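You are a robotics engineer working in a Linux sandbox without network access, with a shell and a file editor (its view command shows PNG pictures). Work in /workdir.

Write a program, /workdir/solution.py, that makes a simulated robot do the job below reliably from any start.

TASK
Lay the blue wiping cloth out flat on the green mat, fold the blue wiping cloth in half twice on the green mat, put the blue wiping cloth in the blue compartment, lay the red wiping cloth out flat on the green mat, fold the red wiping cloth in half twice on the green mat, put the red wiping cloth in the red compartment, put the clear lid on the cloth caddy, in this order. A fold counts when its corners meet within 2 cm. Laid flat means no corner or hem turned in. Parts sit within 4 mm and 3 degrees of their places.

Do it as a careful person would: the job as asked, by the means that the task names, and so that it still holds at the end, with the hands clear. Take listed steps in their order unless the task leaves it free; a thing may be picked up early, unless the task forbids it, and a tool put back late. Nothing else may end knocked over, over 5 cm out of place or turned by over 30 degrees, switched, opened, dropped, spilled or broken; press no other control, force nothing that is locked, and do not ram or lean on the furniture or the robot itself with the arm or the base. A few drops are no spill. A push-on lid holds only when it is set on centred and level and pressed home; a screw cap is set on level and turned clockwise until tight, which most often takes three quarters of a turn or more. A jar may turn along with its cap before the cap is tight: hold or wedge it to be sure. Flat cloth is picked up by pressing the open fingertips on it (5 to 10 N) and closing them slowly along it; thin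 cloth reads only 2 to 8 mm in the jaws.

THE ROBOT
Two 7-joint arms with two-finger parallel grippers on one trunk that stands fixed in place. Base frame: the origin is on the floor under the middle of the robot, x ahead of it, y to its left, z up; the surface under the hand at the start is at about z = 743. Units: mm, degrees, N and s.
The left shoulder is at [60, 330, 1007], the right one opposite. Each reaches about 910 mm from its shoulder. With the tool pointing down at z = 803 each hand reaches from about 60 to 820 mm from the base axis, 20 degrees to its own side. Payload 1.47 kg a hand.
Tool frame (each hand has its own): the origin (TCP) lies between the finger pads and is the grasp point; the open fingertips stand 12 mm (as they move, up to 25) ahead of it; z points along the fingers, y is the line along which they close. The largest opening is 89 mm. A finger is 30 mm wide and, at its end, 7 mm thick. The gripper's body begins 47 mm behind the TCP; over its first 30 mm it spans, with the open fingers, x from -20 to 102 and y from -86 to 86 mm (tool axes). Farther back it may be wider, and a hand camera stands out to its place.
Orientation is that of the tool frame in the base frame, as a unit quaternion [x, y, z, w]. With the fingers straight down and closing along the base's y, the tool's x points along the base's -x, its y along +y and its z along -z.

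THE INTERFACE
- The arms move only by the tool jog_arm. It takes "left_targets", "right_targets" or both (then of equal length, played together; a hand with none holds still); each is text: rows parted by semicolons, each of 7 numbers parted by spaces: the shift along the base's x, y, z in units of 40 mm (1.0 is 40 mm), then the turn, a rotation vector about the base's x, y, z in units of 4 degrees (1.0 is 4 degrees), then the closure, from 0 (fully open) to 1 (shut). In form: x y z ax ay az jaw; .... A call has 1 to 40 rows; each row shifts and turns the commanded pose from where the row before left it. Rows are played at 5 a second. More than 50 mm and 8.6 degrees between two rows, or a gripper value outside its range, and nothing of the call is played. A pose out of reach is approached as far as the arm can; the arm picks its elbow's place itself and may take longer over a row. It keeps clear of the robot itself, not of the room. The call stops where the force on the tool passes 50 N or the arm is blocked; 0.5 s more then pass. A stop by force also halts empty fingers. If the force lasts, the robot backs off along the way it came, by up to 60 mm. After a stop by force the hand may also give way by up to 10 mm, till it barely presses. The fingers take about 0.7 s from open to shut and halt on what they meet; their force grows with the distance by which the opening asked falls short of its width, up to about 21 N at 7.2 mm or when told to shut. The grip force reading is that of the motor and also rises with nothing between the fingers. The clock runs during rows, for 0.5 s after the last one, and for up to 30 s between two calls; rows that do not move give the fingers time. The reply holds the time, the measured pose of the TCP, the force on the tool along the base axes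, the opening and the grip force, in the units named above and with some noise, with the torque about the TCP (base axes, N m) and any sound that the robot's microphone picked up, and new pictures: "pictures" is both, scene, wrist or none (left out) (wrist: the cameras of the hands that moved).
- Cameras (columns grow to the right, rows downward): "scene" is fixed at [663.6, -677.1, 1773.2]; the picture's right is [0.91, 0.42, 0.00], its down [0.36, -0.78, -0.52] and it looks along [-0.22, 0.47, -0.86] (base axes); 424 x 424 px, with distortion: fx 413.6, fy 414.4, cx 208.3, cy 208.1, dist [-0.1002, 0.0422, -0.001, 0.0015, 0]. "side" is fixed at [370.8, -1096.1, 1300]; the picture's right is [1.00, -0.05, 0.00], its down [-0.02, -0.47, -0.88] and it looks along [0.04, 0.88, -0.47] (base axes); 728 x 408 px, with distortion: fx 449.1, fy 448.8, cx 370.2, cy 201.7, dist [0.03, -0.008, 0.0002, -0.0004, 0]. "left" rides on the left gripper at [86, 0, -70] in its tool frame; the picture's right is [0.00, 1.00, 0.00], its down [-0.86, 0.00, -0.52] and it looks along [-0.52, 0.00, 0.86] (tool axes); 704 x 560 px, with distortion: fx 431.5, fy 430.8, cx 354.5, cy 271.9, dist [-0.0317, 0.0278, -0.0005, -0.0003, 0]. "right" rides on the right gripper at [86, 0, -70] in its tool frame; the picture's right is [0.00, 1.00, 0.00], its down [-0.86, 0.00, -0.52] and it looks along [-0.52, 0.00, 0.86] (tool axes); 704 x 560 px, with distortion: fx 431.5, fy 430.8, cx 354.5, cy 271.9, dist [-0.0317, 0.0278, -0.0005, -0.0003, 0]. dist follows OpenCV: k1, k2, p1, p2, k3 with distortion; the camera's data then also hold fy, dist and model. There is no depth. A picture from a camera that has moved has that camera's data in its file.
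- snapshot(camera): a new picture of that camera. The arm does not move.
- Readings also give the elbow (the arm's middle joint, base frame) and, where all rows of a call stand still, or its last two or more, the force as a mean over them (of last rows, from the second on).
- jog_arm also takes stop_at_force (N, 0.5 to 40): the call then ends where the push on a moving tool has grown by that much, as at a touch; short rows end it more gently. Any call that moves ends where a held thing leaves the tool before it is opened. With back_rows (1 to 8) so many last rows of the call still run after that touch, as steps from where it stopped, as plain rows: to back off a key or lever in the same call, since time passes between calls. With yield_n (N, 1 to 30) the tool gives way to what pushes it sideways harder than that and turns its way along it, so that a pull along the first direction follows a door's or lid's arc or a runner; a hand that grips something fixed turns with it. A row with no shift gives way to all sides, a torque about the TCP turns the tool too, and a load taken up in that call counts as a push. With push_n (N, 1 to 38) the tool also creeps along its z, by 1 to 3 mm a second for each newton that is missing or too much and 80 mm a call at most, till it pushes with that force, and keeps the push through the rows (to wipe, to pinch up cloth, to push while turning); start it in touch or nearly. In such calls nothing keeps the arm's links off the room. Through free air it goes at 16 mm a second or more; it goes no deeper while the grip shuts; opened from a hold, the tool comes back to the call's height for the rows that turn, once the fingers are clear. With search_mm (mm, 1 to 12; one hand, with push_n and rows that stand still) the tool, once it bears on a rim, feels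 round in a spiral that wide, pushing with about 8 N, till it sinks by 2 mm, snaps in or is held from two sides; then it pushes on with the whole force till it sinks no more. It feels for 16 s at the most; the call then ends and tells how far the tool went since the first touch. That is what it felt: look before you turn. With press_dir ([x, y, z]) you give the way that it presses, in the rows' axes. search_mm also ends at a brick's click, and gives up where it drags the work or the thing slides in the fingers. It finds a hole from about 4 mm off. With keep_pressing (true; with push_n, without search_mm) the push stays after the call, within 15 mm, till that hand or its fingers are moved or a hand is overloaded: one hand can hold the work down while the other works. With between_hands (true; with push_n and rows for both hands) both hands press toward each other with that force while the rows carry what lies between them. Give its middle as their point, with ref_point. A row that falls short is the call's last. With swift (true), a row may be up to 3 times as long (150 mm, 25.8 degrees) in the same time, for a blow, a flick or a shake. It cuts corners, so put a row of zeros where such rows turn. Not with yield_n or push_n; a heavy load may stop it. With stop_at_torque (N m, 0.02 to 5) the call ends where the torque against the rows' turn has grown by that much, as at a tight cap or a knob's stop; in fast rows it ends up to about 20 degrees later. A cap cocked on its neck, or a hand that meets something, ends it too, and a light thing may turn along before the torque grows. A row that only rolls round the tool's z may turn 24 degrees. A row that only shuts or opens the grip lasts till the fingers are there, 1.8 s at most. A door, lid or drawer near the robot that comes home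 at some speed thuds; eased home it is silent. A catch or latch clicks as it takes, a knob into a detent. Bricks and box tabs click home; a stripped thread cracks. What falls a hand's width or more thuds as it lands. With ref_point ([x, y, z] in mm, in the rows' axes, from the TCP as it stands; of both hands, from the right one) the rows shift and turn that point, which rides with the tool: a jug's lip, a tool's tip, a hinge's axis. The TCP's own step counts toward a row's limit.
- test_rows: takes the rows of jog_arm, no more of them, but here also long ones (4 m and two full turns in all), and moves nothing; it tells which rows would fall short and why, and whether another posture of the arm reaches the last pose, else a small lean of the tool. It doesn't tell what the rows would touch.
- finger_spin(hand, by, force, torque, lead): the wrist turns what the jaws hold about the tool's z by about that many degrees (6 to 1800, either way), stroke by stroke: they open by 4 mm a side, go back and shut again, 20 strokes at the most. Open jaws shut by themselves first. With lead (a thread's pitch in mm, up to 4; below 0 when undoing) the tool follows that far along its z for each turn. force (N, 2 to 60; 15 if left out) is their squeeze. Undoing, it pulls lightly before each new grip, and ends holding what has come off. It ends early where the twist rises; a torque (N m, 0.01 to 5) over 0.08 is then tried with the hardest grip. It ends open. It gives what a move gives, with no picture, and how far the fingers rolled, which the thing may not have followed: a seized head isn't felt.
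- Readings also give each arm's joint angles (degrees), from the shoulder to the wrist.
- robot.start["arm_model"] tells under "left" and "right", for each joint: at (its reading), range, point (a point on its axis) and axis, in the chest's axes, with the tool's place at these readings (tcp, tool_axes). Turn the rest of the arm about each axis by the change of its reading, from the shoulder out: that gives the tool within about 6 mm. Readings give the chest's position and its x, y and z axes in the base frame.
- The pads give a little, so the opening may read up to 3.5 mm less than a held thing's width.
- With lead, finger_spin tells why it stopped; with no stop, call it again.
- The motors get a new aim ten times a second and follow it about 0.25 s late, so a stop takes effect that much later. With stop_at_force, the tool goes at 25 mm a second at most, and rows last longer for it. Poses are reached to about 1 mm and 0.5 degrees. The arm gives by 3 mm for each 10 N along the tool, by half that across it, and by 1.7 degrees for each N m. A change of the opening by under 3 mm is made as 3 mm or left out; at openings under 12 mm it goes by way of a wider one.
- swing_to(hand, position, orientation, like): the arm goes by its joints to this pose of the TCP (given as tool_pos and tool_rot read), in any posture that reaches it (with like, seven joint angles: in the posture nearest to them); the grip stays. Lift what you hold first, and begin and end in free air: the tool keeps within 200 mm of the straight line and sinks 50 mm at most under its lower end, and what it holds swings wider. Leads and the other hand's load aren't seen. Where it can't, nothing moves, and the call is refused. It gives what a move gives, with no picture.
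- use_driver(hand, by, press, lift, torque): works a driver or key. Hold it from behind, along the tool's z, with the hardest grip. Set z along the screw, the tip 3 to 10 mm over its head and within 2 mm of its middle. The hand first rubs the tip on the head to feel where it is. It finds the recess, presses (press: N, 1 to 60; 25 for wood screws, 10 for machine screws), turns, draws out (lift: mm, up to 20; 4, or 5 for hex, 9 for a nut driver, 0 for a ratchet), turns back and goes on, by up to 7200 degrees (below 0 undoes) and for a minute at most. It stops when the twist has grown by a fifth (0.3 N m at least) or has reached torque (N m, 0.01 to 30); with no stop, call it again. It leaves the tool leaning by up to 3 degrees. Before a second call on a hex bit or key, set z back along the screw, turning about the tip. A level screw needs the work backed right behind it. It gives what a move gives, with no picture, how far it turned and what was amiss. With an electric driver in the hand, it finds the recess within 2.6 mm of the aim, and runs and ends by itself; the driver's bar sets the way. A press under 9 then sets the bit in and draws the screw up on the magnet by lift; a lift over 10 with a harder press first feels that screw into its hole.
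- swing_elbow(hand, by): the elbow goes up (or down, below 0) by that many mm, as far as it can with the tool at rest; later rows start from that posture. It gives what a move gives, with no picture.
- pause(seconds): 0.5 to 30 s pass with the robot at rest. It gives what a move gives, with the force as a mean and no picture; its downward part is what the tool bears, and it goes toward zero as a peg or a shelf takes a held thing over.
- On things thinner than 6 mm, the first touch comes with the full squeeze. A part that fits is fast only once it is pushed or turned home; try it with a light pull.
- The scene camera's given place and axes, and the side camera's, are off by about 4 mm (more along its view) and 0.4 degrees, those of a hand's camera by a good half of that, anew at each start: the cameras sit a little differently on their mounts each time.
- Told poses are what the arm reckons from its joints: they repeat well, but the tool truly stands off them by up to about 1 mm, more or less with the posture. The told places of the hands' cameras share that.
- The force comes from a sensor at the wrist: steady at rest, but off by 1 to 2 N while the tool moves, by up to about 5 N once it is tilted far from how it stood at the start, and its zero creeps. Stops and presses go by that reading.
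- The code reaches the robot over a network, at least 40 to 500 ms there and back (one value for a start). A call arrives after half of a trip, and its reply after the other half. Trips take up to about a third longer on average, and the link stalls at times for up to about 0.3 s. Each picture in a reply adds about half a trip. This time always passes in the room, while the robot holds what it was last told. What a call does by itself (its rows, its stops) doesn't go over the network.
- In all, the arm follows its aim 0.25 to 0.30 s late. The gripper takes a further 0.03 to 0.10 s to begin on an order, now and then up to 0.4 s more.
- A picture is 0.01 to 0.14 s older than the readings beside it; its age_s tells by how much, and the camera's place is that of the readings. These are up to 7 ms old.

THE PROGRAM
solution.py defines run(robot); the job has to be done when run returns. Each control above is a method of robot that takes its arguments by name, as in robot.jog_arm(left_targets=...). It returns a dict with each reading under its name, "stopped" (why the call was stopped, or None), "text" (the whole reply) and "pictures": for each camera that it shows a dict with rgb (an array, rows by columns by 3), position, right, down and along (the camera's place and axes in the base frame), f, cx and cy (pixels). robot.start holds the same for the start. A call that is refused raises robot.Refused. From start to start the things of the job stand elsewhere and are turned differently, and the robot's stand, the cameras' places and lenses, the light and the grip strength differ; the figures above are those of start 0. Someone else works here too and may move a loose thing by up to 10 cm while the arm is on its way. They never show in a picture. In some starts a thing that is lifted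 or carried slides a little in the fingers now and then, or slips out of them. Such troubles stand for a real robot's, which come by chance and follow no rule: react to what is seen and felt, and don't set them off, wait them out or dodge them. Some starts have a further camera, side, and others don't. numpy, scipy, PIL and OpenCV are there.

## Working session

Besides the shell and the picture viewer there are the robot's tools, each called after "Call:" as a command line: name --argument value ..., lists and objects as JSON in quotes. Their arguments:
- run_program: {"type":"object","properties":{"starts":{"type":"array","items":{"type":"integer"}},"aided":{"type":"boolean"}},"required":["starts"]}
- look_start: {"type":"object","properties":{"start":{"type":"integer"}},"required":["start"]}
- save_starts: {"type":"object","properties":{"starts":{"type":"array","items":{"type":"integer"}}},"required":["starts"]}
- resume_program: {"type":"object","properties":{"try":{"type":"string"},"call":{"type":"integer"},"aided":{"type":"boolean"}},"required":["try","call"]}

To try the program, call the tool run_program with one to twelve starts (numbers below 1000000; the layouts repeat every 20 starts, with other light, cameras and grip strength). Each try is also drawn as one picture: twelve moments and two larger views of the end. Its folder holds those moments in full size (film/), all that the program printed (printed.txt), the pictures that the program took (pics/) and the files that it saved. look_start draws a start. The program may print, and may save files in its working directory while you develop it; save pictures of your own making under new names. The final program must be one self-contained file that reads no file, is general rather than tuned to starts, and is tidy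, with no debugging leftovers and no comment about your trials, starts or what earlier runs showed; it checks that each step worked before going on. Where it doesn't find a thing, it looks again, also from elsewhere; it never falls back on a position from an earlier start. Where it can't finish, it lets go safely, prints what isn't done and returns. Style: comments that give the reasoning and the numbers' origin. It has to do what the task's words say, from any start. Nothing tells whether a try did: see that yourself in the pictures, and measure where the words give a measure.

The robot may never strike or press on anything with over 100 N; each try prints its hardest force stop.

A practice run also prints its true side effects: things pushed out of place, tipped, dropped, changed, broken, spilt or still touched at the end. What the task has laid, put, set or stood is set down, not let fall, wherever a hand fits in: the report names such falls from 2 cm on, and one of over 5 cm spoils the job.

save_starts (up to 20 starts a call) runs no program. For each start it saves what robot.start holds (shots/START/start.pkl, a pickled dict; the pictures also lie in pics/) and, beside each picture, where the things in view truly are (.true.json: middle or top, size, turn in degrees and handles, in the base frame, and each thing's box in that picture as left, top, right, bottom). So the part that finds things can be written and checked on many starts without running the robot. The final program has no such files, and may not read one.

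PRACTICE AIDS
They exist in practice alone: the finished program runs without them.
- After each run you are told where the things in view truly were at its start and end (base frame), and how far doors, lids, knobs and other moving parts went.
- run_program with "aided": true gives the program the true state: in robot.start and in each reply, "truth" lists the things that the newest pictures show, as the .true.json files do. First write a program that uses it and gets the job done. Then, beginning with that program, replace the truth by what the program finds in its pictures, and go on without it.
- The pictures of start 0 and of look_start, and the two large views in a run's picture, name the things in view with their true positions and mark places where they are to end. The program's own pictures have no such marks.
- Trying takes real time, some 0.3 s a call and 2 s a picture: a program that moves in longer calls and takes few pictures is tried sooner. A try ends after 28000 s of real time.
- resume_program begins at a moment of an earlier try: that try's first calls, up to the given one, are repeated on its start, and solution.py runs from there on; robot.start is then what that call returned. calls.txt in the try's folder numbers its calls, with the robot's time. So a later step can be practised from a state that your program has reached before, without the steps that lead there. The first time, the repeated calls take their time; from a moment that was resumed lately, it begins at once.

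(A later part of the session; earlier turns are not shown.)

```bash
cd /workdir; for f in dev/log.py dev/x0.py dev/x1.py dev/x2.py dev/x4.py dev/t8.py dev/dry.py dev/mock.py; do echo "#### $f"; cat $f; done
```

```text
#### dev/log.py


# ---- dev logging (not part of the final program)
import pickle, time, traceback, builtins
def print(*a, **k):
    with open('log.txt', 'a') as f: builtins.print(*a, **k, file=f)
LOG = dict(n=0, t0=time.time(), colour='blue')
def _thing(arms, name):
    return next((t for t in (arms.reading.get('truth') or []) if t['name'] == name), None)
def _cloth(arms):
    return _thing(arms, LOG['colour'] + ' wiping cloth')
def say(arms, *a):
    t = _cloth(arms)
    print('%3.0fs' % arms.reading['time_s'], *a, *([] if t is None or 'own_corners' not in t else [' '.join('%d,%d,%d' % (k[0], k[1], k[2] - 743) for k in t['own_corners']), t.get('lies_open')]))
_picture = Arms.picture
def picture(self, camera):
    shot = _picture(self, camera); LOG['n'] += 1
    pickle.dump((shot, _cloth(self), {h: self.tip(h) for h in HANDS}, LOG['colour'], self.reading.get('truth')), open('k_%02d.pkl' % LOG['n'], 'wb'))
    say(self, 'pic', LOG['n'], camera)
    return shot
Arms.picture = picture
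_pinch = Handling.pinch
def pinch(self, holds, *a, **k):
    LOG['pinch'] = holds
    pickle.dump(holds, open('p_%02d.pkl' % LOG['n'], 'wb'))
    try: _pinch(self, holds, *a, **k)
    finally: print('     pinch', *['%s %s y%.0f w%.1f' % (h[0], np.round(v[0]).astype(int).tolist(), v[1], self.arms.width(h)) for h, v in holds.items()], 'F', LOG.get('F'))
Handling.pinch = pinch
_touch = Handling.touch
def touch(self, holds, *a, **k):
    r = _touch(self, holds, *a, **k); LOG['F'] = [(float(self.arms.force(h)[2]), round(float(self.arms.tip(h)[2]) - 743, 1)) for h in holds]; return r
Handling.touch = touch

def fail():
    print(''.join(traceback.format_exc().splitlines(True)[-4:]), end='')

_init = Arms.__init__
def init(self, robot):
    class R:
        def __getattr__(_, name):
            f = getattr(robot, name)
            if name not in ('jog_arm', 'swing_elbow'): return f
            def g(**k):
                t = time.time(); r = f(**k)
                open('times.txt', 'a').write('%s %.1f sim %.1f real %.1f %s\n' % (name, r['time_s'], r['time_s'] - self.reading['time_s'], time.time() - t, r['stopped'] or ''))
                return r
            return g
    _init(self, R())
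Arms.__init__ = init
print('clock', time.strftime('%H:%M:%S'))

def shape(tag, cloth):
    q = cloth.square()
    print('     %s box %s area %.3f short %s' % (tag, cloth.box()[2].round(), cloth.area / SIDE ** 2, [int(np.linalg.norm(cloth.outline - k, axis=1).min()) for k in q]))

import os, random, itertools
def own(arms):
    t = _cloth(arms)
    return None if t is None or 'own_corners' not in t else np.array(t['own_corners'], float)
def pairs(arms):
    "lower minus upper, for the best pairing"
    k = own(arms)
    if k is None: return []
    best = min((((0, 1), (2, 3)), ((0, 3), (1, 2))), key=lambda q: sum(length(k[a] - k[b]) for a, b in q))
    best = sorted(best, key=lambda ab: -k[list(ab), 1].mean())
    return [(k[a] - k[b]) * (1 if k[a][2] < k[b][2] else -1) for a, b in best]
def spread(arms):
    k = own(arms)
    return 999 if k is None else max(length(a - b) for a, b in itertools.combinations(k, 2))
def meas(c):
    s, cut, dent = c.measures()
    return 'sides %s cut %.0f dent %.0f skew %.0f area %.3f at %s %+.0f' % (s.round().astype(int).tolist(), cut, dent, c.skew(), c.area / SEEN ** 2, c.centre.round().astype(int).tolist(), np.degrees(np.arcsin(c.box()[1][1])))
def traced(cls, name, after=None):
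    f = getattr(cls, name)
    def g(self, *a, **k):
        if after is None: say(self.arms, '>>', name)
        r = f(self, *a, **k)
        if after: after(self, name, r)
        return r
    setattr(cls, name, g)
for n in ('unfurl', 'smooth', 'fold_first', 'fold_second', 'stow', 'recover'): traced(Job, n)
traced(Job, 'find_cloth', lambda s, n, r: print('     seen', meas(r)))
traced(Job, 'lay_by_hem', lambda s, n, r: say(s.arms, '<< lay_by_hem'))
traced(Job, 'hem_holds', lambda s, n, r: print('     hem way', r[1]))
def _tips(s): return ' '.join('%s(%d,%d,%d)w%.1f' % (h[0], *(s.arms.tip(h) - [0, 0, 743]), s.arms.width(h)) for h in HANDS if s.arms.pose[h][6] == 0)
_lay = Handling.lay
def lay(self, *a, **k):
    say(self.arms, '   hang', _tips(self)); _lay(self, *a, **k); say(self.arms, '   laid', _tips(self))
Handling.lay = lay
_move = Arms.move
class Late(BaseException): pass
def move(self, ways, *a, **k):
    if time.time() - LOG['t0'] > LOG.get('cap', 1e9): raise Late
    try: return _move(self, ways, *a, **k)
    except FellShort:
        print('SHORT', {h: (ints(np.atleast_2d(w)[-1]), ints(self.pose[h]), ints(self.reading[h + '_joint angles'])) for h, w in ways.items()}, [ints(self.reading[h + '_elbow']) for h in HANDS]); raise
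Arms.move = move
def vary(**choices):
    V.update({k: random.choice(v) for k, v in choices.items()})
    return ' '.join('%s=%g' % (k, V[k]) for k in choices)
def ints(v): return np.round(v).astype(int).tolist()

import json
REC = {}
def rec(kind, **k):
    with open('rec.jsonl', 'a') as f: f.write(json.dumps(dict(kind=kind, **k), default=lambda o: np.round(o, 1).tolist()) + '\n')
def snap(arms, tag):
    REC[tag] = dict(k=own(arms), tips={h: [*arms.tip(h), arms.width(h)] for h in HANDS if arms.pose[h][6] == 0}, t=arms.reading['time_s'], open=(_cloth(arms) or {}).get('lies_open'))
def lay(self, hands, way, points, land=2.0, step=28.0, back=12.0):
    arms, way = self.arms, np.asarray(way, float)
    say(arms, '   hang', _tips(self)); snap(arms, 'hang'); REC['pinch'] = LOG['pinch']; REC['F'] = LOG['F']
    end = points[-1][0]; at = {h: arms.pose[h].copy() for h in hands}
    go = lambda pts: arms.move({h: [changed(at[h], (*(u * way), 0), z=MAT_Z + z) for u, z in pts] for h in hands}, step)
    rest = [(end - back / 3, 22), (end - back * 2 / 3, max(16, land + 4)), (end - back, land + 2), (end - back, land)]
    if LOG.get('split'):
        go(points); snap(arms, 'ramp'); go(rest)
    else: go(points + rest)
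    self.check_holds(hands); say(arms, '   laid', _tips(self)); snap(arms, 'laid')
Handling.lay = lay
#### dev/x0.py

# ---- resume harness
def begin(robot, colour='blue', error=None):
    job = Job(robot); arms = LOG['arms'] = job.arms; LOG['colour'] = colour
    job.mat = np.array(_thing(arms, 'green mat')['top'][:2]); job.mat_size = np.array([380., 350])
    job.middle = job.mat + [-12.0, np.clip(-0.1 * job.mat[1], -8, 8)]; job.caddy = job.mat + [0, -300]
    job.places[colour] = job.mat
    if error: arms.camera_error = {h: np.array(e) for h, e in zip(('right', 'left'), error)}
    return job, arms, job.hands
E17 = ([1.52, 0.96], [-0.27, -1.9]); E0 = ([3.22, -2.26], [-2.34, 1.75])
CROPS = []
def peek(arms, tag, hands=HANDS):
    "own camera's view of the jaws"
    say(arms, tag, _tips(arms_of(arms)))
    for h in hands:
        s = _picture(arms, h); u, v = project(s, arms.tip(h)).astype(int)
        im = s['rgb'][max(v - 130, 0):v + 170, u - 170:u + 170, ::-1].copy(); im = cv2.resize(im, (340, 300))
        cv2.putText(im, '%s %s' % (tag, h[0]), (4, 14), 0, 0.5, (0, 255, 255), 1); CROPS.append(im)
    tile()
def top(job, tag, hand='right', xy=None, height=330.0):
    v = job.look(hand, job.mat if xy is None else xy, height); t = _cloth(job.arms)
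    c = np.array(t['centre'][:2]); w = TopView(v.shot, c, (150, 170)); im = w.rgb[:, :, ::-1].copy()
    for k in t['own_corners']: cv2.circle(im, (int(k[1] - w.origin[1]), int(k[0] - w.origin[0])), 3, (0, 255, 255), 1)
    cv2.putText(im, tag, (4, 14), 0, 0.5, (0, 255, 255), 1); CROPS.append(im); tile()
    say(job.arms, tag, 'SPREAD %.0f' % spread(job.arms), [ints(q) for q in pairs(job.arms)])
    return job.cloth_in(v, LOG['colour'])
def tile(cols=4):
    ims = CROPS + [np.zeros_like(CROPS[0])] * (-len(CROPS) % cols)
    cv2.imwrite('crops.png', np.vstack([np.hstack(ims[i:i + cols]) for i in range(0, len(ims), cols)]))
class arms_of:
    def __init__(s, arms): s.arms = arms
def far_peek(arms, tag, h, at):
    say(arms, tag, _tips(arms_of(arms)))
    s = _picture(arms, h); u, v = project(s, np.array(at, float)).astype(int); u = np.clip(u, 200, 504); v = np.clip(v, 176, 384)
    im = cv2.resize(s['rgb'][v - 176:v + 176, u - 200:u + 200, ::-1].copy(), (340, 300))
    cv2.putText(im, '%s %s' % (tag, h[0]), (4, 14), 0, 0.5, (0, 255, 255), 1); CROPS.append(im); tile()
def variant():
    lines = open('/workdir/dev/queue.txt').read().strip().split('\n')
    if 'dry' not in os.getcwd(): open('/workdir/dev/queue.txt', 'w').write('\n'.join(lines[1:]))
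    print('VARIANT', lines[0]); V.update(eval('dict(%s)' % lines[0]))
#### dev/x1.py
def run(robot):
    job, arms, hands = begin(robot, error=E17)
    V.update(lean=30, shallow=3, land=4, step=24, w=50, up=12, pa=-20, pb=-20, zb=26, inb=24, ina=18, pa0=0, tail=30, wb=60, press=10); variant()
    try:
        cloth = job.find_cloth('blue')
        ends = cloth.square()
        far, near = (ends[1] + ends[2]) / 2, (ends[0] + ends[3]) / 2
        line = unit(far - near)
        far, near = (cloth.halfway(p, line) for p in (far - 29 * line, near + 27 * line))
        line = unit(far - near); A = far + (29 - V['ina']) * line; B = near + (V['inb'] - 27) * line
        ya, yb = yaw_along('left', line), yaw_along('right', -line)
        arms.travel({'right': pose(B - 90 * line, MAT_Z + 80, yb, V['wb'], V['pb']), 'left': pose(A, TRAVEL_Z, ya, V['w'], V['pa0'])})
        hands.pinch({'left': (A, ya)}, V['w'], V['press'], MAT_Z + 1, pitch={'left': V['pa0']}, pace=6.0)
        arms.shift(['left'], (0, 0, V['up']), pitch=V['pa'])
        say(arms, 'A', _tips(arms_of(arms)))
        arms.move({'right': [pose(B - 10 * line, MAT_Z + 70, yb, V['wb'], V['pb']), pose(B, MAT_Z + V['zb'], yb, V['wb'], V['pb'])]}, 25.0)
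        peek(arms, 'B down', ['right'])
        arms.move({'right': [pose(B, MAT_Z + V['zb'], yb + 0.6 * (k % 2), w, V['pb']) for k, w in enumerate((45, 30, 20, 13, 0, 0, 0))]}, 20.0)
        peek(arms, 'B shut', ['right'])
        places = {'left': (A[0], 180.0, V['pa']), 'right': (A[0] - length(A - B), 0.0, V['pb'])}
        points = ramp(SIDE / 2 - V['w'] / 2 - 5, 12, V['shallow'])
        start = job.mat[1] + points[-1][0] + V['tail'] - 45; ways = {}; low = min(arms.pose[h][2] for h in places)
        dz = {h: arms.pose[h][2] - low for h in places}
        for h, (x, yaw, pitch) in places.items():
            t = pose((x, start), MAT_Z + points[0][1] + CLEAR + dz[h], yaw, 0.0, pitch)
            ways[h] = [changed(arms.pose[h], z=t[2]), changed(t, roll=roll_for(yaw, (0, -1), V['lean']))]
        arms.move(ways, 32.0, hold=3)
        say(arms, 'hang', _tips(arms_of(arms)))
        land = V['land'] + 5 + V['lean'] / 6; end = points[-1][0]
        points += [(end + V['tail'] * 0.7, 20), (end + V['tail'], land)]
        arms.move({h: [changed(arms.pose[h], (0, -u, 0), z=MAT_Z + z + dz[h]) for u, z in points] for h in places}, V['step'])
        peek(arms, 'laid', ['right'])
        hands.slip_off(places, (0, -1))
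        arms.move({h: changed(arms.pose[h], (60 * s, 0, 30)) for h, s in (('left', 1), ('right', -1))})
        top(job, 'end')
    except Exception: fail()
#### dev/x2.py
def run(robot):
    job, arms, hands = begin(robot, error=E17)
    V.update(deep=35, out=8, press=4, roll=0, roll1=0, rise=0); variant()
    try:
        cloth = job.find_cloth('blue'); say(arms, 'before', 'SPREAD %.0f' % spread(arms))
        place = job.mat + [-95, -305]
        nl, fl, fr, nr = cloth.square(); centre = (nl + fl + fr + nr) / 4
        line = unit(fr - nr); inward = across(line); back = (fr + nr) / 2
        yaw, W = yaw_along('right', line), V['deep'] + V['out']
        job.make_room('right')
        r0 = roll_for(yaw, -inward, V['roll']); r1 = roll_for(yaw, -inward, V['roll1'])
        p = hands.touch({'right': changed(pose(back + (W / 2 - V['out']) * inward, MAT_Z + 2, yaw, W), roll=r0)}, {'right': V['press']})['right']
        peek(arms, 'down', ['right'])
        # the inner fingertip stays where it is
        sign = np.sign(orientation(*p[3:6])[:2, 1] @ inward)
        def inner(p): 
            A = orientation(*p[3:6]); return p[:3] + sign * p[6] / 2 * A[:, 1] - tip_shortfall(p[6]) * A[:, 2]
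        def at(w, k):
            u = (W - w) / W
            q = changed(p, opening=w, roll=r0 + u * (r1 - r0), yaw=yaw + 0.6 * (k % 2)); q[:3] += inner(p) - inner(q) + [0, 0, V['rise'] * u]; return q
        ws = np.linspace(W, 13, 7)[1:]
        arms.move({'right': [at(w, k) for k, w in enumerate(ws[:3], 1)]}); peek(arms, 'half', ['right'])
        arms.move({'right': [at(w, k) for k, w in enumerate([*ws[3:], 0, 0, 0])]}); peek(arms, 'shut', ['right'])
        tail = length((nl + fl) / 2 - back) - V['deep']
        wall, end = place + [0, 88], tail + 14
        way = [pose(wall - [0, u], MAT_Z + z, -180.0) for u, z in
               ((-55, tail + 35), (0, tail + 12), (0.4 * tail, 46 + 0.35 * tail), (0.8 * tail, 60), (end - 6, 42), (end + 4, 24), (end + 4, 11))]
        arms.move({"right": [changed(arms.pose["right"], z=way[0][2]), way[0]]}, 30.0, hold=1)
        say(arms, 'hang', _tips(arms_of(arms)))
        arms.move({"right": way[1:]}, 16.0); say(arms, 'laid', _tips(arms_of(arms)))
        arms.move({"right": [changed(way[-1], (0, -u, up), opening=20.0) for u, up in ((1, 0), (3, 1), (12, 6), (14, 30), (10, 110))]})
        top(job, 'end', xy=place)
    except Exception: fail()
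#### dev/x4.py
def run(robot):
    job, arms, hands = begin(robot); V.update(step=34, top=240, low=205, run=5, spread=5, draw=8); variant()
    try:
        cloth = job.find_cloth('blue')
        holds, way = job.hem_holds(cloth); print(way)
        hands.pinch(holds, press=5.0); span = length(holds["left"][0] - holds["right"][0]) - 1
        points = [(0.0, V['top'])]
        for z, run in ((V['low'], V['run']), (V['low'] - 35, 2.0), (35.0, 1.0), (30.0, 3.0)):
            points.append((points[-1][0] + run * (points[-1][1] - z), z))
        job.lay_pair(way, points, span, step=V['step'])
        hands.spread(HANDS, (way, 0))
        c = top(job, 'end', height=420); print(meas(c))
    except Exception: fail()
#### dev/t8.py
_corners = Patch.corners
def corners(self):
    found = _corners(self); k = own(LOG['arms'])
    if k is not None and self.area < OPEN:
        for c in found: c.doubt += 7 * (np.linalg.norm(k[:, :2] - c.place, axis=1).min() > 14)
    return found
Patch.corners = corners
def is_flat(self, cloth):
    sides, cut, dent = cloth.measures()
    return cloth.whole and self.on_mat(cloth) and sides.min() > SEEN - 26 and cut < 12 and dent < 14 and abs(cloth.skew()) < 15 and abs(cloth.box()[1][1]) < 0.25 and LOG.get('hemmed')
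Job.is_flat = is_flat
_lbh = Job.lay_by_hem
def lay_by_hem(self, holds, way):
    v = vary(spread=[3, 6, 9], draw=[5, 10, 20]); REC.clear(); snap(self.arms, 'before')
    _lbh(self, holds, way); snap(self.arms, 'after'); LOG['hemmed'] = True
    rec('hem', V=V, way=way, pic=LOG['n'] + 1, **REC); print('H', v, REC['after']['open'])
Job.lay_by_hem = lay_by_hem
_unwind = Arms.unwind
def unwind(self, hand):
    q, t = ints(self.reading[hand + '_joint angles']), self.reading['time_s']; _unwind(self, hand)
    print('UNWIND', hand, q, ints(self.reading[hand + '_joint angles']), '%.1f s' % (self.reading['time_s'] - t), ints(self.pose[hand]), self.reading['stopped'])
Arms.unwind = unwind
def trial(job, kind, f, cloth, c):
    REC.clear(); snap(job.arms, 'before'); n = LOG['n']; LOG['kind'] = kind
    try: f(cloth)
    finally: LOG['kind'] = None
    snap(job.arms, 'after'); job.places[c] = job.mat; cloth = job.find_cloth(c)
    rec(kind, V=V, pic0=n, pic=LOG['n'], q={h: job.arms.reading[h + '_joint angles'] for h in HANDS}, **REC)
    return cloth
_lp = Job.lay_packet
def lay_packet(self, places, drop):
    _lp(self, places, drop)
    if LOG['kind'] == 'f2':
        for _ in range(2):
            rec('f2lay', V=V, pic0=LOG['n'], pic=LOG['n'], **REC)
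            vary(lean=[0, 20, 35], shallow=[2.5, 5], land=[2, 8, 14], step=[14, 24, 40])
            _lp(self, places, drop)
Job.lay_packet = lay_packet
def grip():
    return vary(deep=[24, 32, 40, 50], out=[3, 8], anchor=[1, 1, 0.5, 0], press=[8, 14])
def run(robot):
    job = Job(robot); arms = LOG['arms'] = job.arms; random.seed(os.urandom(8)); print(os.getcwd())
    LOG['cap'] = 2800
    job.find_mat(); print('mat', job.mat.round(1), _thing(arms, 'green mat')['top'], arms.camera_error)
    try:
      for c in ('blue', 'red'):
        LOG['colour'] = c
        while True:
            try:
                LOG['hemmed'] = False
                cloth = job.lay_flat(c); say(arms, 'FLAT', (cloth.square().mean(0) - own(arms)[:, :2].mean(0)).round(1), 'skew %.0f' % cloth.skew())
                v = vary(lean=[20, 35], shallow=[3], taut=[0, 3], step=[24], bias=[0], land=[4, 10])
                cloth = trial(job, 'f1', job.fold_first, cloth, c)
                p = pairs(arms); print('R1', v, [ints(q) for q in p], meas(cloth))
                if max(map(length, p)) > 36: continue
                v = vary(lean=[0, 20, 35], shallow=[2.5, 5], w=[54, 60, 70, 80], press=[8, 13, 20], taut=[0, 3], bias=[0, 2], land=[2, 8], tilt=[0, 0, 20], pace=[9, 4])
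                cloth = trial(job, 'f2', job.fold_second, cloth, c)
                print('R2', v, '%.0f' % spread(arms), ints(own(arms) - own(arms).mean(0)), meas(cloth))
                for _ in range(2):
                    if spread(arms) > 55: break
                    v = grip() + ' ' + vary(lean=[0, 0, 20], shallow=[3], land=[6], step=[24])
                    cloth = trial(job, 'relay', job.relay, cloth, c)
                    print('RR', v, '%.0f' % spread(arms), ints(own(arms) - own(arms).mean(0)), meas(cloth))
                if spread(arms) > 45 or c == 'red' and time.time() - LOG['t0'] < 2000: continue
                v = grip(); REC.clear(); snap(arms, 'before'); n = LOG['n']
                place = job.find_compartment(c)
                job.stow(cloth, place); job.look('right', place, 330.0); snap(arms, 'after')
                rec('stow', V=V, pic0=n, pic=LOG['n'], place=place, **REC)
                print('R3', v, '%.0f' % spread(arms), ints(own(arms) - own(arms).mean(0)), ints(place))
                break
            except Trouble:
                fail()
                try: job.recover()
                except Exception: fail(); raise Late
            except Exception:
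                fail(); raise Late
    except Late: print('LATE')
    print('real %.0f' % (time.time() - LOG['t0']))
#### dev/dry.py
import sys, glob, pickle, traceback, os
sys.path.insert(0, '/workdir/dev'); from mock import Mock
exec(''.join(open(f).read() for f in sorted(glob.glob('/workdir/src/*.py'))))
if os.environ.get('DEV'):
    os.makedirs('/tmp/dry', exist_ok=True); sys.argv[2:] = [os.path.abspath(f) for f in sys.argv[2:]]
    _src = ''.join(open(f).read() for f in os.environ['DEV'].split()); os.chdir('/tmp/dry'); _print = print; exec(_src); _dprint = print
import builtins
def load(f):
    shot, t, tips, col, T = pickle.load(open(f, 'rb'))
    rob = Mock(); rob.r['truth'] = rob.start['truth'] = T; job = Job(rob); rob.shot = shot
    if os.environ.get('DEV'): LOG['arms'] = job.arms; LOG['colour'] = col
    s = f.split('_start')[1].split('/')[0]
    import json
    job.mat = np.array(next(x for x in json.load(open('/workdir/shots/%d/pics/000_scene.true.json' % (int(s) % 20)))['things'] if x['name'] == 'green mat')['top'][:2])
    job.mat_size = np.array([380., 350]); job.middle = job.mat + [-12.0, np.clip(-0.1 * job.mat[1], -8, 8)]
    job.look('right', job.mat)
    return job, job.cloth_in(TopView(shot, job.mat), col), t
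if __name__ == '__main__':
  for f in sys.argv[2:]:
    job, cloth, t = load(f)
    try:
        t0 = job.arms.reading['time_s']
        exec(sys.argv[1]); builtins.print(f[-24:], 'ok %.0fs' % (job.arms.reading['time_s'] - t0))
    except Exception: builtins.print(f[-24:], ''.join(traceback.format_exc().splitlines(True)[-4:]))
#### dev/mock.py
"""Offline stand-in: integrates rows, has a floor, hands out stored pictures."""
import pickle, glob, numpy as np
from scipy.spatial.transform import Rotation as Ro
class Mock:
    class Refused(Exception): pass
    def __init__(s, start=0):
        s.start = pickle.load(open('/workdir/shots/%d/start.pkl' % start, 'rb')); s.r = {k: v for k, v in s.start.items() if k != 'pictures'}
        s.p = {h: np.array(s.r[h + '_tool_pos']) for h in ('left', 'right')}; s.R = {h: Ro.from_quat(s.r[h + '_tool_rot']) for h in s.p}
        s.yaw = dict.fromkeys(s.p, 0.0); s.shot = None; s.floor = 745.0
    def jog_arm(s, **k):
        n = 0
        for h in s.p:
            if h + '_targets' not in k: continue
            rows = np.array([[float(v) for v in r.split()] for r in k[h + '_targets'].split(';')]); n = len(rows)
            assert n <= 40 and np.isfinite(rows).all()
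            for r in rows:
                assert np.linalg.norm(r[:3]) * 40 <= 50 and 0 <= r[6] <= 1 and (np.linalg.norm(r[3:6]) * 4 <= 8.6 or not r[:5].any()), r
                s.p[h] = s.p[h] + r[:3] * 40; s.R[h] = Ro.from_rotvec(r[3:6] * 4, degrees=True) * s.R[h]; s.yaw[h] += r[5] * 4
            w = max(89 * (1 - rows[-1][6]), 2.0); A = s.R[h].as_matrix()
            tip = s.p[h][2] + A[2, 2] * (np.sqrt(55 ** 2 - (w / 2 - 9) ** 2) - 30) - 15 * abs(A[2, 0])
            f = max(0, s.floor - tip) / 0.33
            s.r.update({h + '_tool_pos': list(s.p[h] + [0, 0, f * 0.33]), h + '_tool_rot': list(s.R[h].as_quat()), h + '_grip_width': w, h + '_contact_force': [0, 0, f],
                        h + '_joint angles': [0] * 6 + [(1 if h == 'left' else -1) * s.yaw[h] - 135]})
        s.r['time_s'] += 0.2 * n + 0.7
        return dict(s.r, stopped=None)
    def swing_elbow(s, **k): return dict(s.r, stopped=None)
    pause = swing_elbow
    def snapshot(s, camera): return dict(s.r, pictures={camera: s.shot})
    def swing_to(s, hand, position, orientation, like):
        s.p[hand] = np.array(position); s.R[hand] = Ro.from_quat(orientation); s.yaw[hand] = 0.0
        s.r.update({hand + '_tool_pos': list(position), hand + '_tool_rot': list(orientation), hand + '_joint angles': list(like)})
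        return dict(s.r, stopped=None)
```

```bash
cd /workdir; for f in dev/r1.py dev/r2.py dev/rh.py dev/unf.py dev/show.py dev/cat.py; do echo "#### $f"; cat $f; done; ls runs; df -h /workdir | tail -1
```

```text
#### dev/r1.py
import sys,glob,json,numpy as np
np.set_printoptions(linewidth=200,suppress=True)
def unit(v): return v/np.linalg.norm(v)
rows=[]
for f in sorted(sum([glob.glob('/workdir/runs/%s_*/rec.jsonl'%r) for r in sys.argv[1:]],[])):
    for l in open(f):
        r=json.loads(l)
        if r['kind']!='f1': continue
        k0=np.array(r['before']['k']); c=k0.mean(0)
        names=[('F' if p[0]>c[0] else 'N')+('L' if p[1]>c[1] else 'R') for p in k0]
        o=[names.index(n) for n in ('NL','FL','NR','FR')]
        K={s:np.array(r[s]['k'])[o] for s in ('before','hang','laid','after')}
        k=K['before']; V=r['V']
        print(f.split('/')[-2][4:], 'k%d'%r['pic0'], ' '.join('%s=%g'%(n,V[n]) for n in ('lean','shallow','taut','bias','w1','land')), 'open',r['before']['open'], 'F',r['F'])
        for i,h in ((0,'left'),(2,'right')):
            p=np.array(r['pinch'][h][0]); e=unit((k[i+1]-k[i])[:2]); off=(p-(k[i]+k[i+1])[:2]/2)@e
            t={s:np.array(r[s]['tips'][h]) for s in ('hang','laid')}
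            d=lambda s,j:np.round(K[s][i+j]-t[s][:3]).astype(int).tolist()
            print('   %s side %.0f off %+.1f w%.1f | hang z%d N%s F%s | laid N%s F%s | after F-N %s'%(h[0],np.linalg.norm((k[i+1]-k[i])[:2]),off,t['hang'][3],t['hang'][2]-743,d('hang',0),d('hang',1),d('laid',0),d('laid',1),np.round(K['after'][i+1]-K['after'][i]).astype(int).tolist()))
#### dev/r2.py
import sys,glob,json,numpy as np
np.set_printoptions(linewidth=200,suppress=True)
def unit(v): return v/np.linalg.norm(v)
I=lambda v:np.round(v).astype(int).tolist()
for f in sorted(sum([glob.glob('/workdir/runs/%s_*/rec.jsonl'%r) for r in sys.argv[1:]],[])):
    for l in open(f):
        r=json.loads(l)
        if r['kind']=='f1':
            k0=np.array(r['before']['k']); c=k0.mean(0)
            names=[('F' if p[0]>c[0] else 'N')+('L' if p[1]>c[1] else 'R') for p in k0]
            o=[names.index(n) for n in ('NR','FR','FL','NL')]   # after fold 2, bottom to top: NR(top of strip..)
        if r['kind'] not in ('f2','f2lay','relay','stow'): continue
        V=r['V']; K={s:np.array(r[s]['k'])[o] for s in ('before','hang','ramp','laid','after') if s in r}
        print(f.split('/')[-2][4:], r['kind'], 'k%d-%d'%(r['pic0'],r['pic']), ' '.join('%s=%g'%(n,V[n]) for n in (('lean','shallow','step','land','w','press','bias','tilt','pace','taut') if r['kind'][:2]=='f2' else ('lean','deep','out','anchor','press'))), 'F',r.get('F'))
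        k=K['before']
        if r['kind'][:2]=='f2':
            print('    pinch off', [(h[0],I(np.array(p[0])-k[:,:2].mean(0)),round(p[1])) for h,p in r['pinch'].items()], 'before', I(k-k.mean(0)))
        for s in K:
            T=r[s]['tips']
            if T and s not in ('before','after'):
                t=np.mean([v[:3] for v in T.values()],0)
                print('    %-6s w%s z%d'%(s,[v[3] for v in T.values()],t[2]-743), I(K[s]-t))
            else: print('    %-6s'%s, I(K[s]-K[s].mean(0)), 'spread %.0f'%max(np.linalg.norm(a-b) for a in K[s] for b in K[s]))
#### dev/rh.py
import sys,glob,json,pickle,os,numpy as np
exec(''.join(open(f).read() for f in sorted(glob.glob('/workdir/src/*.py'))))
I=lambda v:np.round(v).astype(int).tolist()
rows=[]
for f in sorted(sum([glob.glob('/workdir/runs/%s_*/rec.jsonl'%r) for r in sys.argv[1:]],[])):
    for l in open(f):
        r=json.loads(l)
        if r['kind']!='hem': continue
        if r['after']['open'] is None or r['after']['open']<0.6: continue
        w=r['way']; k=np.array(r['after']['k']); c=k.mean(0)
        try:
            names=[('H' if (p[0]-c[0])*w>0 else 'T')+('L' if p[1]>c[1] else 'R') for p in k]
            o=[names.index(n) for n in ('HL','HR','TL','TR')]
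        except ValueError: continue
        k=k[o]; hang=np.array(r['hang']['k'])[o]; laid=np.array(r['laid']['k'])[o]
        tl,tr=(np.array(r['laid']['tips'][h][:3]) for h in HANDS); hl,hr=(np.array(r['hang']['tips'][h][:3]) for h in HANDS)
        rows.append((r['V']['spread'],r['V']['draw'],'%s k%d way%+d open %.2f->%.2f sides %d %d hem %d tail %d shear %+d %+d | hang H %s %s T %s %s| laid H %s %s T %d %d'%(f.split('/')[-2][9:],r['pic'],w,r['before']['open'] or 0,r['after']['open'],length(k[0]-k[2]),length(k[1]-k[3]),length(k[0]-k[1]),length(k[2]-k[3]),k[0,1]-k[2,1],k[1,1]-k[3,1],I(hang[0]-hl),I(hang[1]-hr),I((hang[2]-hl)[1:]),I((hang[3]-hr)[1:]),I((laid[0]-tl)[:2]),I((laid[1]-tr)[:2]),abs(laid[2]-tl)[0],abs(laid[3]-tr)[0])))
for s,d,t in sorted(rows,key=lambda r:r[:2]): print(s,d,t)
#### dev/unf.py
import sys,re,glob,numpy as np
for f in sorted(glob.glob('/workdir/runs/%s_*/log.txt'%sys.argv[1])):
    L=open(f).read().splitlines(); out=None; last=0
    for l in L:
        m=re.search(r'pic (\d+)',l)
        if m: last=int(m.group(1))
        if '>> unfurl' in l: out=[f.split('/')[-2][4:], l.split()[0], 'k%d'%last, l.split()[-1]]; continue
        if out is None: continue
        if 'pinch' in l:
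            out.append('| k%d '%last+re.search(r'pinch (\w)',l).group(1)+' w'+re.search(r' w([\d.]+)',l).group(1)+' F'+re.search(r'F \[\(([\d.]+)',l).group(1))
        if ' hang l' in l and len(re.findall(r'[lr]\(',l))==1:
            z=float(re.search(r'l\(-?\d+,-?\d+,(\d+)',l).group(1)); out.append('z%d'%z)
        if l.startswith('span'): out.append(l)
        if 'Trouble:' in l: out.append('TROUBLE '+l.split(':')[1][:30]); print(*out); out=None; continue
        if 'seen' in l: out.append('=> '+re.search(r'area ([\d.]+)',l).group(1)); print(*out); out=None
#### dev/show.py
import sys, pickle, glob, os
exec(''.join(open(f).read() for f in sorted(glob.glob('/workdir/src/*.py'))))
ims = []; sz = int(sys.argv[2]); R = int(os.environ.get('R', 230))
for f in sys.argv[3:]:
    shot, t, tips, col, _ = pickle.load(open(f, 'rb'))
    if shot['along'][2] > -0.8:
        im = cv2.resize(shot['rgb'][:, 72:632, ::-1], (sz, sz), interpolation=cv2.INTER_AREA)
    else:
        c = shot['position'][:2] + shot['along'][:2] * (743 - shot['position'][2]) / shot['along'][2]
        v = TopView(shot, c); Ps = v.cloths(col)
        P = min(Ps, key=lambda p: length(p.centre - c)) if Ps else None
        if P is not None: c = (P.outline.min(0) + P.outline.max(0)) / 2
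        v = TopView(shot, c, (R, R)); Ps = v.cloths(col)
        im = v.rgb[:, :, ::-1].copy(); im[v.seen == 0] //= 3
        px = lambda p: (int(round(p[1] - v.origin[1])), int(round(p[0] - v.origin[0])))
        if t and 'own_corners' in t:
            for k in t['own_corners']: cv2.circle(im, px(k), 7, (0, 255, 255), 1)
        if Ps and not os.environ.get('PLAIN'):
            P = min(Ps, key=lambda p: length(p.centre - c))
            for k in P.corners(): cv2.putText(im, '%.1f' % k.doubt, px(k.place - 22 * k.inward + [4, -12]), 0, 0.6, (0, 0, 0), 2)
        g = f.replace('k_', 'p_')
        if os.path.exists(g):
            for h, (xy, yaw) in pickle.load(open(g, 'rb')).items():
                r = np.array([np.cos(np.radians(yaw)), np.sin(np.radians(yaw))])
                for s in (1, -1): cv2.line(im, px(xy + s * 21 * across(r) - 15 * r), px(xy + s * 21 * across(r) + 15 * r), (255, 0, 255), 3)
        im = cv2.resize(im, (sz, sz), interpolation=cv2.INTER_AREA)
    cv2.putText(im, f.split('/')[-2].replace('_start', ' s') + ' ' + f[-6:-4] + (' %.2f' % t['lies_open'] if t and 'lies_open' in t else ''), (4, 14), 0, 0.45, (0, 255, 255), 1)
    ims.append(im)
cols = int(sys.argv[1])
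while len(ims) % cols: ims.append(np.zeros_like(ims[0]))
cv2.imwrite('/workdir/t.png', np.vstack([np.hstack(ims[i:i + cols]) for i in range(0, len(ims), cols)]))
#### dev/cat.py
import sys, glob, cv2, numpy as np, re
rows = []
for r in sys.argv[1:]:
    d = glob.glob('/workdir/runs/%s_*' % r)[0]
    for l in open(d + '/log.txt'):
        if not re.search(r'clock|pic \d|seen sides', l): print(l.rstrip()[:190])
    im = cv2.imread(d + '/crops.png')
    if im is not None: rows += [im[i:i + 300, j:j + 340] for i in range(0, im.shape[0], 300) for j in range(0, 1360, 340) if im[i:i + 300, j:j + 340].any()]
rows += [rows[0] * 0] * (-len(rows) % 4)
cv2.imwrite('/workdir/t.png', cv2.resize(np.vstack([np.hstack(rows[i:i + 4]) for i in range(0, len(rows), 4)]), None, fx=0.8, fy=0.8, interpolation=cv2.INTER_AREA))
002_start0
003_start0
004_start0
005_start0
006_start0
007_start0
008_start0
009_start0
010_start1
010_start2
010_start3
010_start5
011_start1
012_start1
012_start2
013_start0
014_start1
014_start2
015_start2
016_start3
017_start2
017_start3
018_start0
018_start1
018_start4
018_start5
018_start6
018_start7
019_start7
020_start0
020_start1
020_start12
020_start15
020_start18
020_start2
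020_start3
020_start4
020_start5
020_start6
020_start8
020_start9
021_start12
021_start4
021_start5
022_start1
022_start12
022_start4
022_start5
023_start0
023_start1
023_start10
023_start11
023_start12
023_start13
023_start14
023_start16
023_start3
023_start4
023_start5
023_start7
024_start12
024_start16
024_start3
024_start4
024_start7
025_start12
025_start24
025_start27
025_start4
025_start7
025_start9
026_start0
026_start1
026_start10
026_start11
026_start12
026_start13
026_start14
026_start16
026_start3
026_start4
026_start5
026_start7
027_start0
027_start1
027_start10
027_start11
027_start12
027_start13
027_start14
027_start16
027_start3
027_start4
027_start5
027_start7
028_start0
028_start10
028_start13
028_start14
028_start15
028_start17
028_start2
028_start3
028_start4
028_start5
028_start6
028_start8
029_start17
030_start17
031_start17
032_start17
033_start17
034_start17
035_start17
036_start17
037_start17
038_start17
039_start17
040_start17
041_start15
042_start15
043_start15
/dev/vda        252G  5.6G   76G   7% /
```

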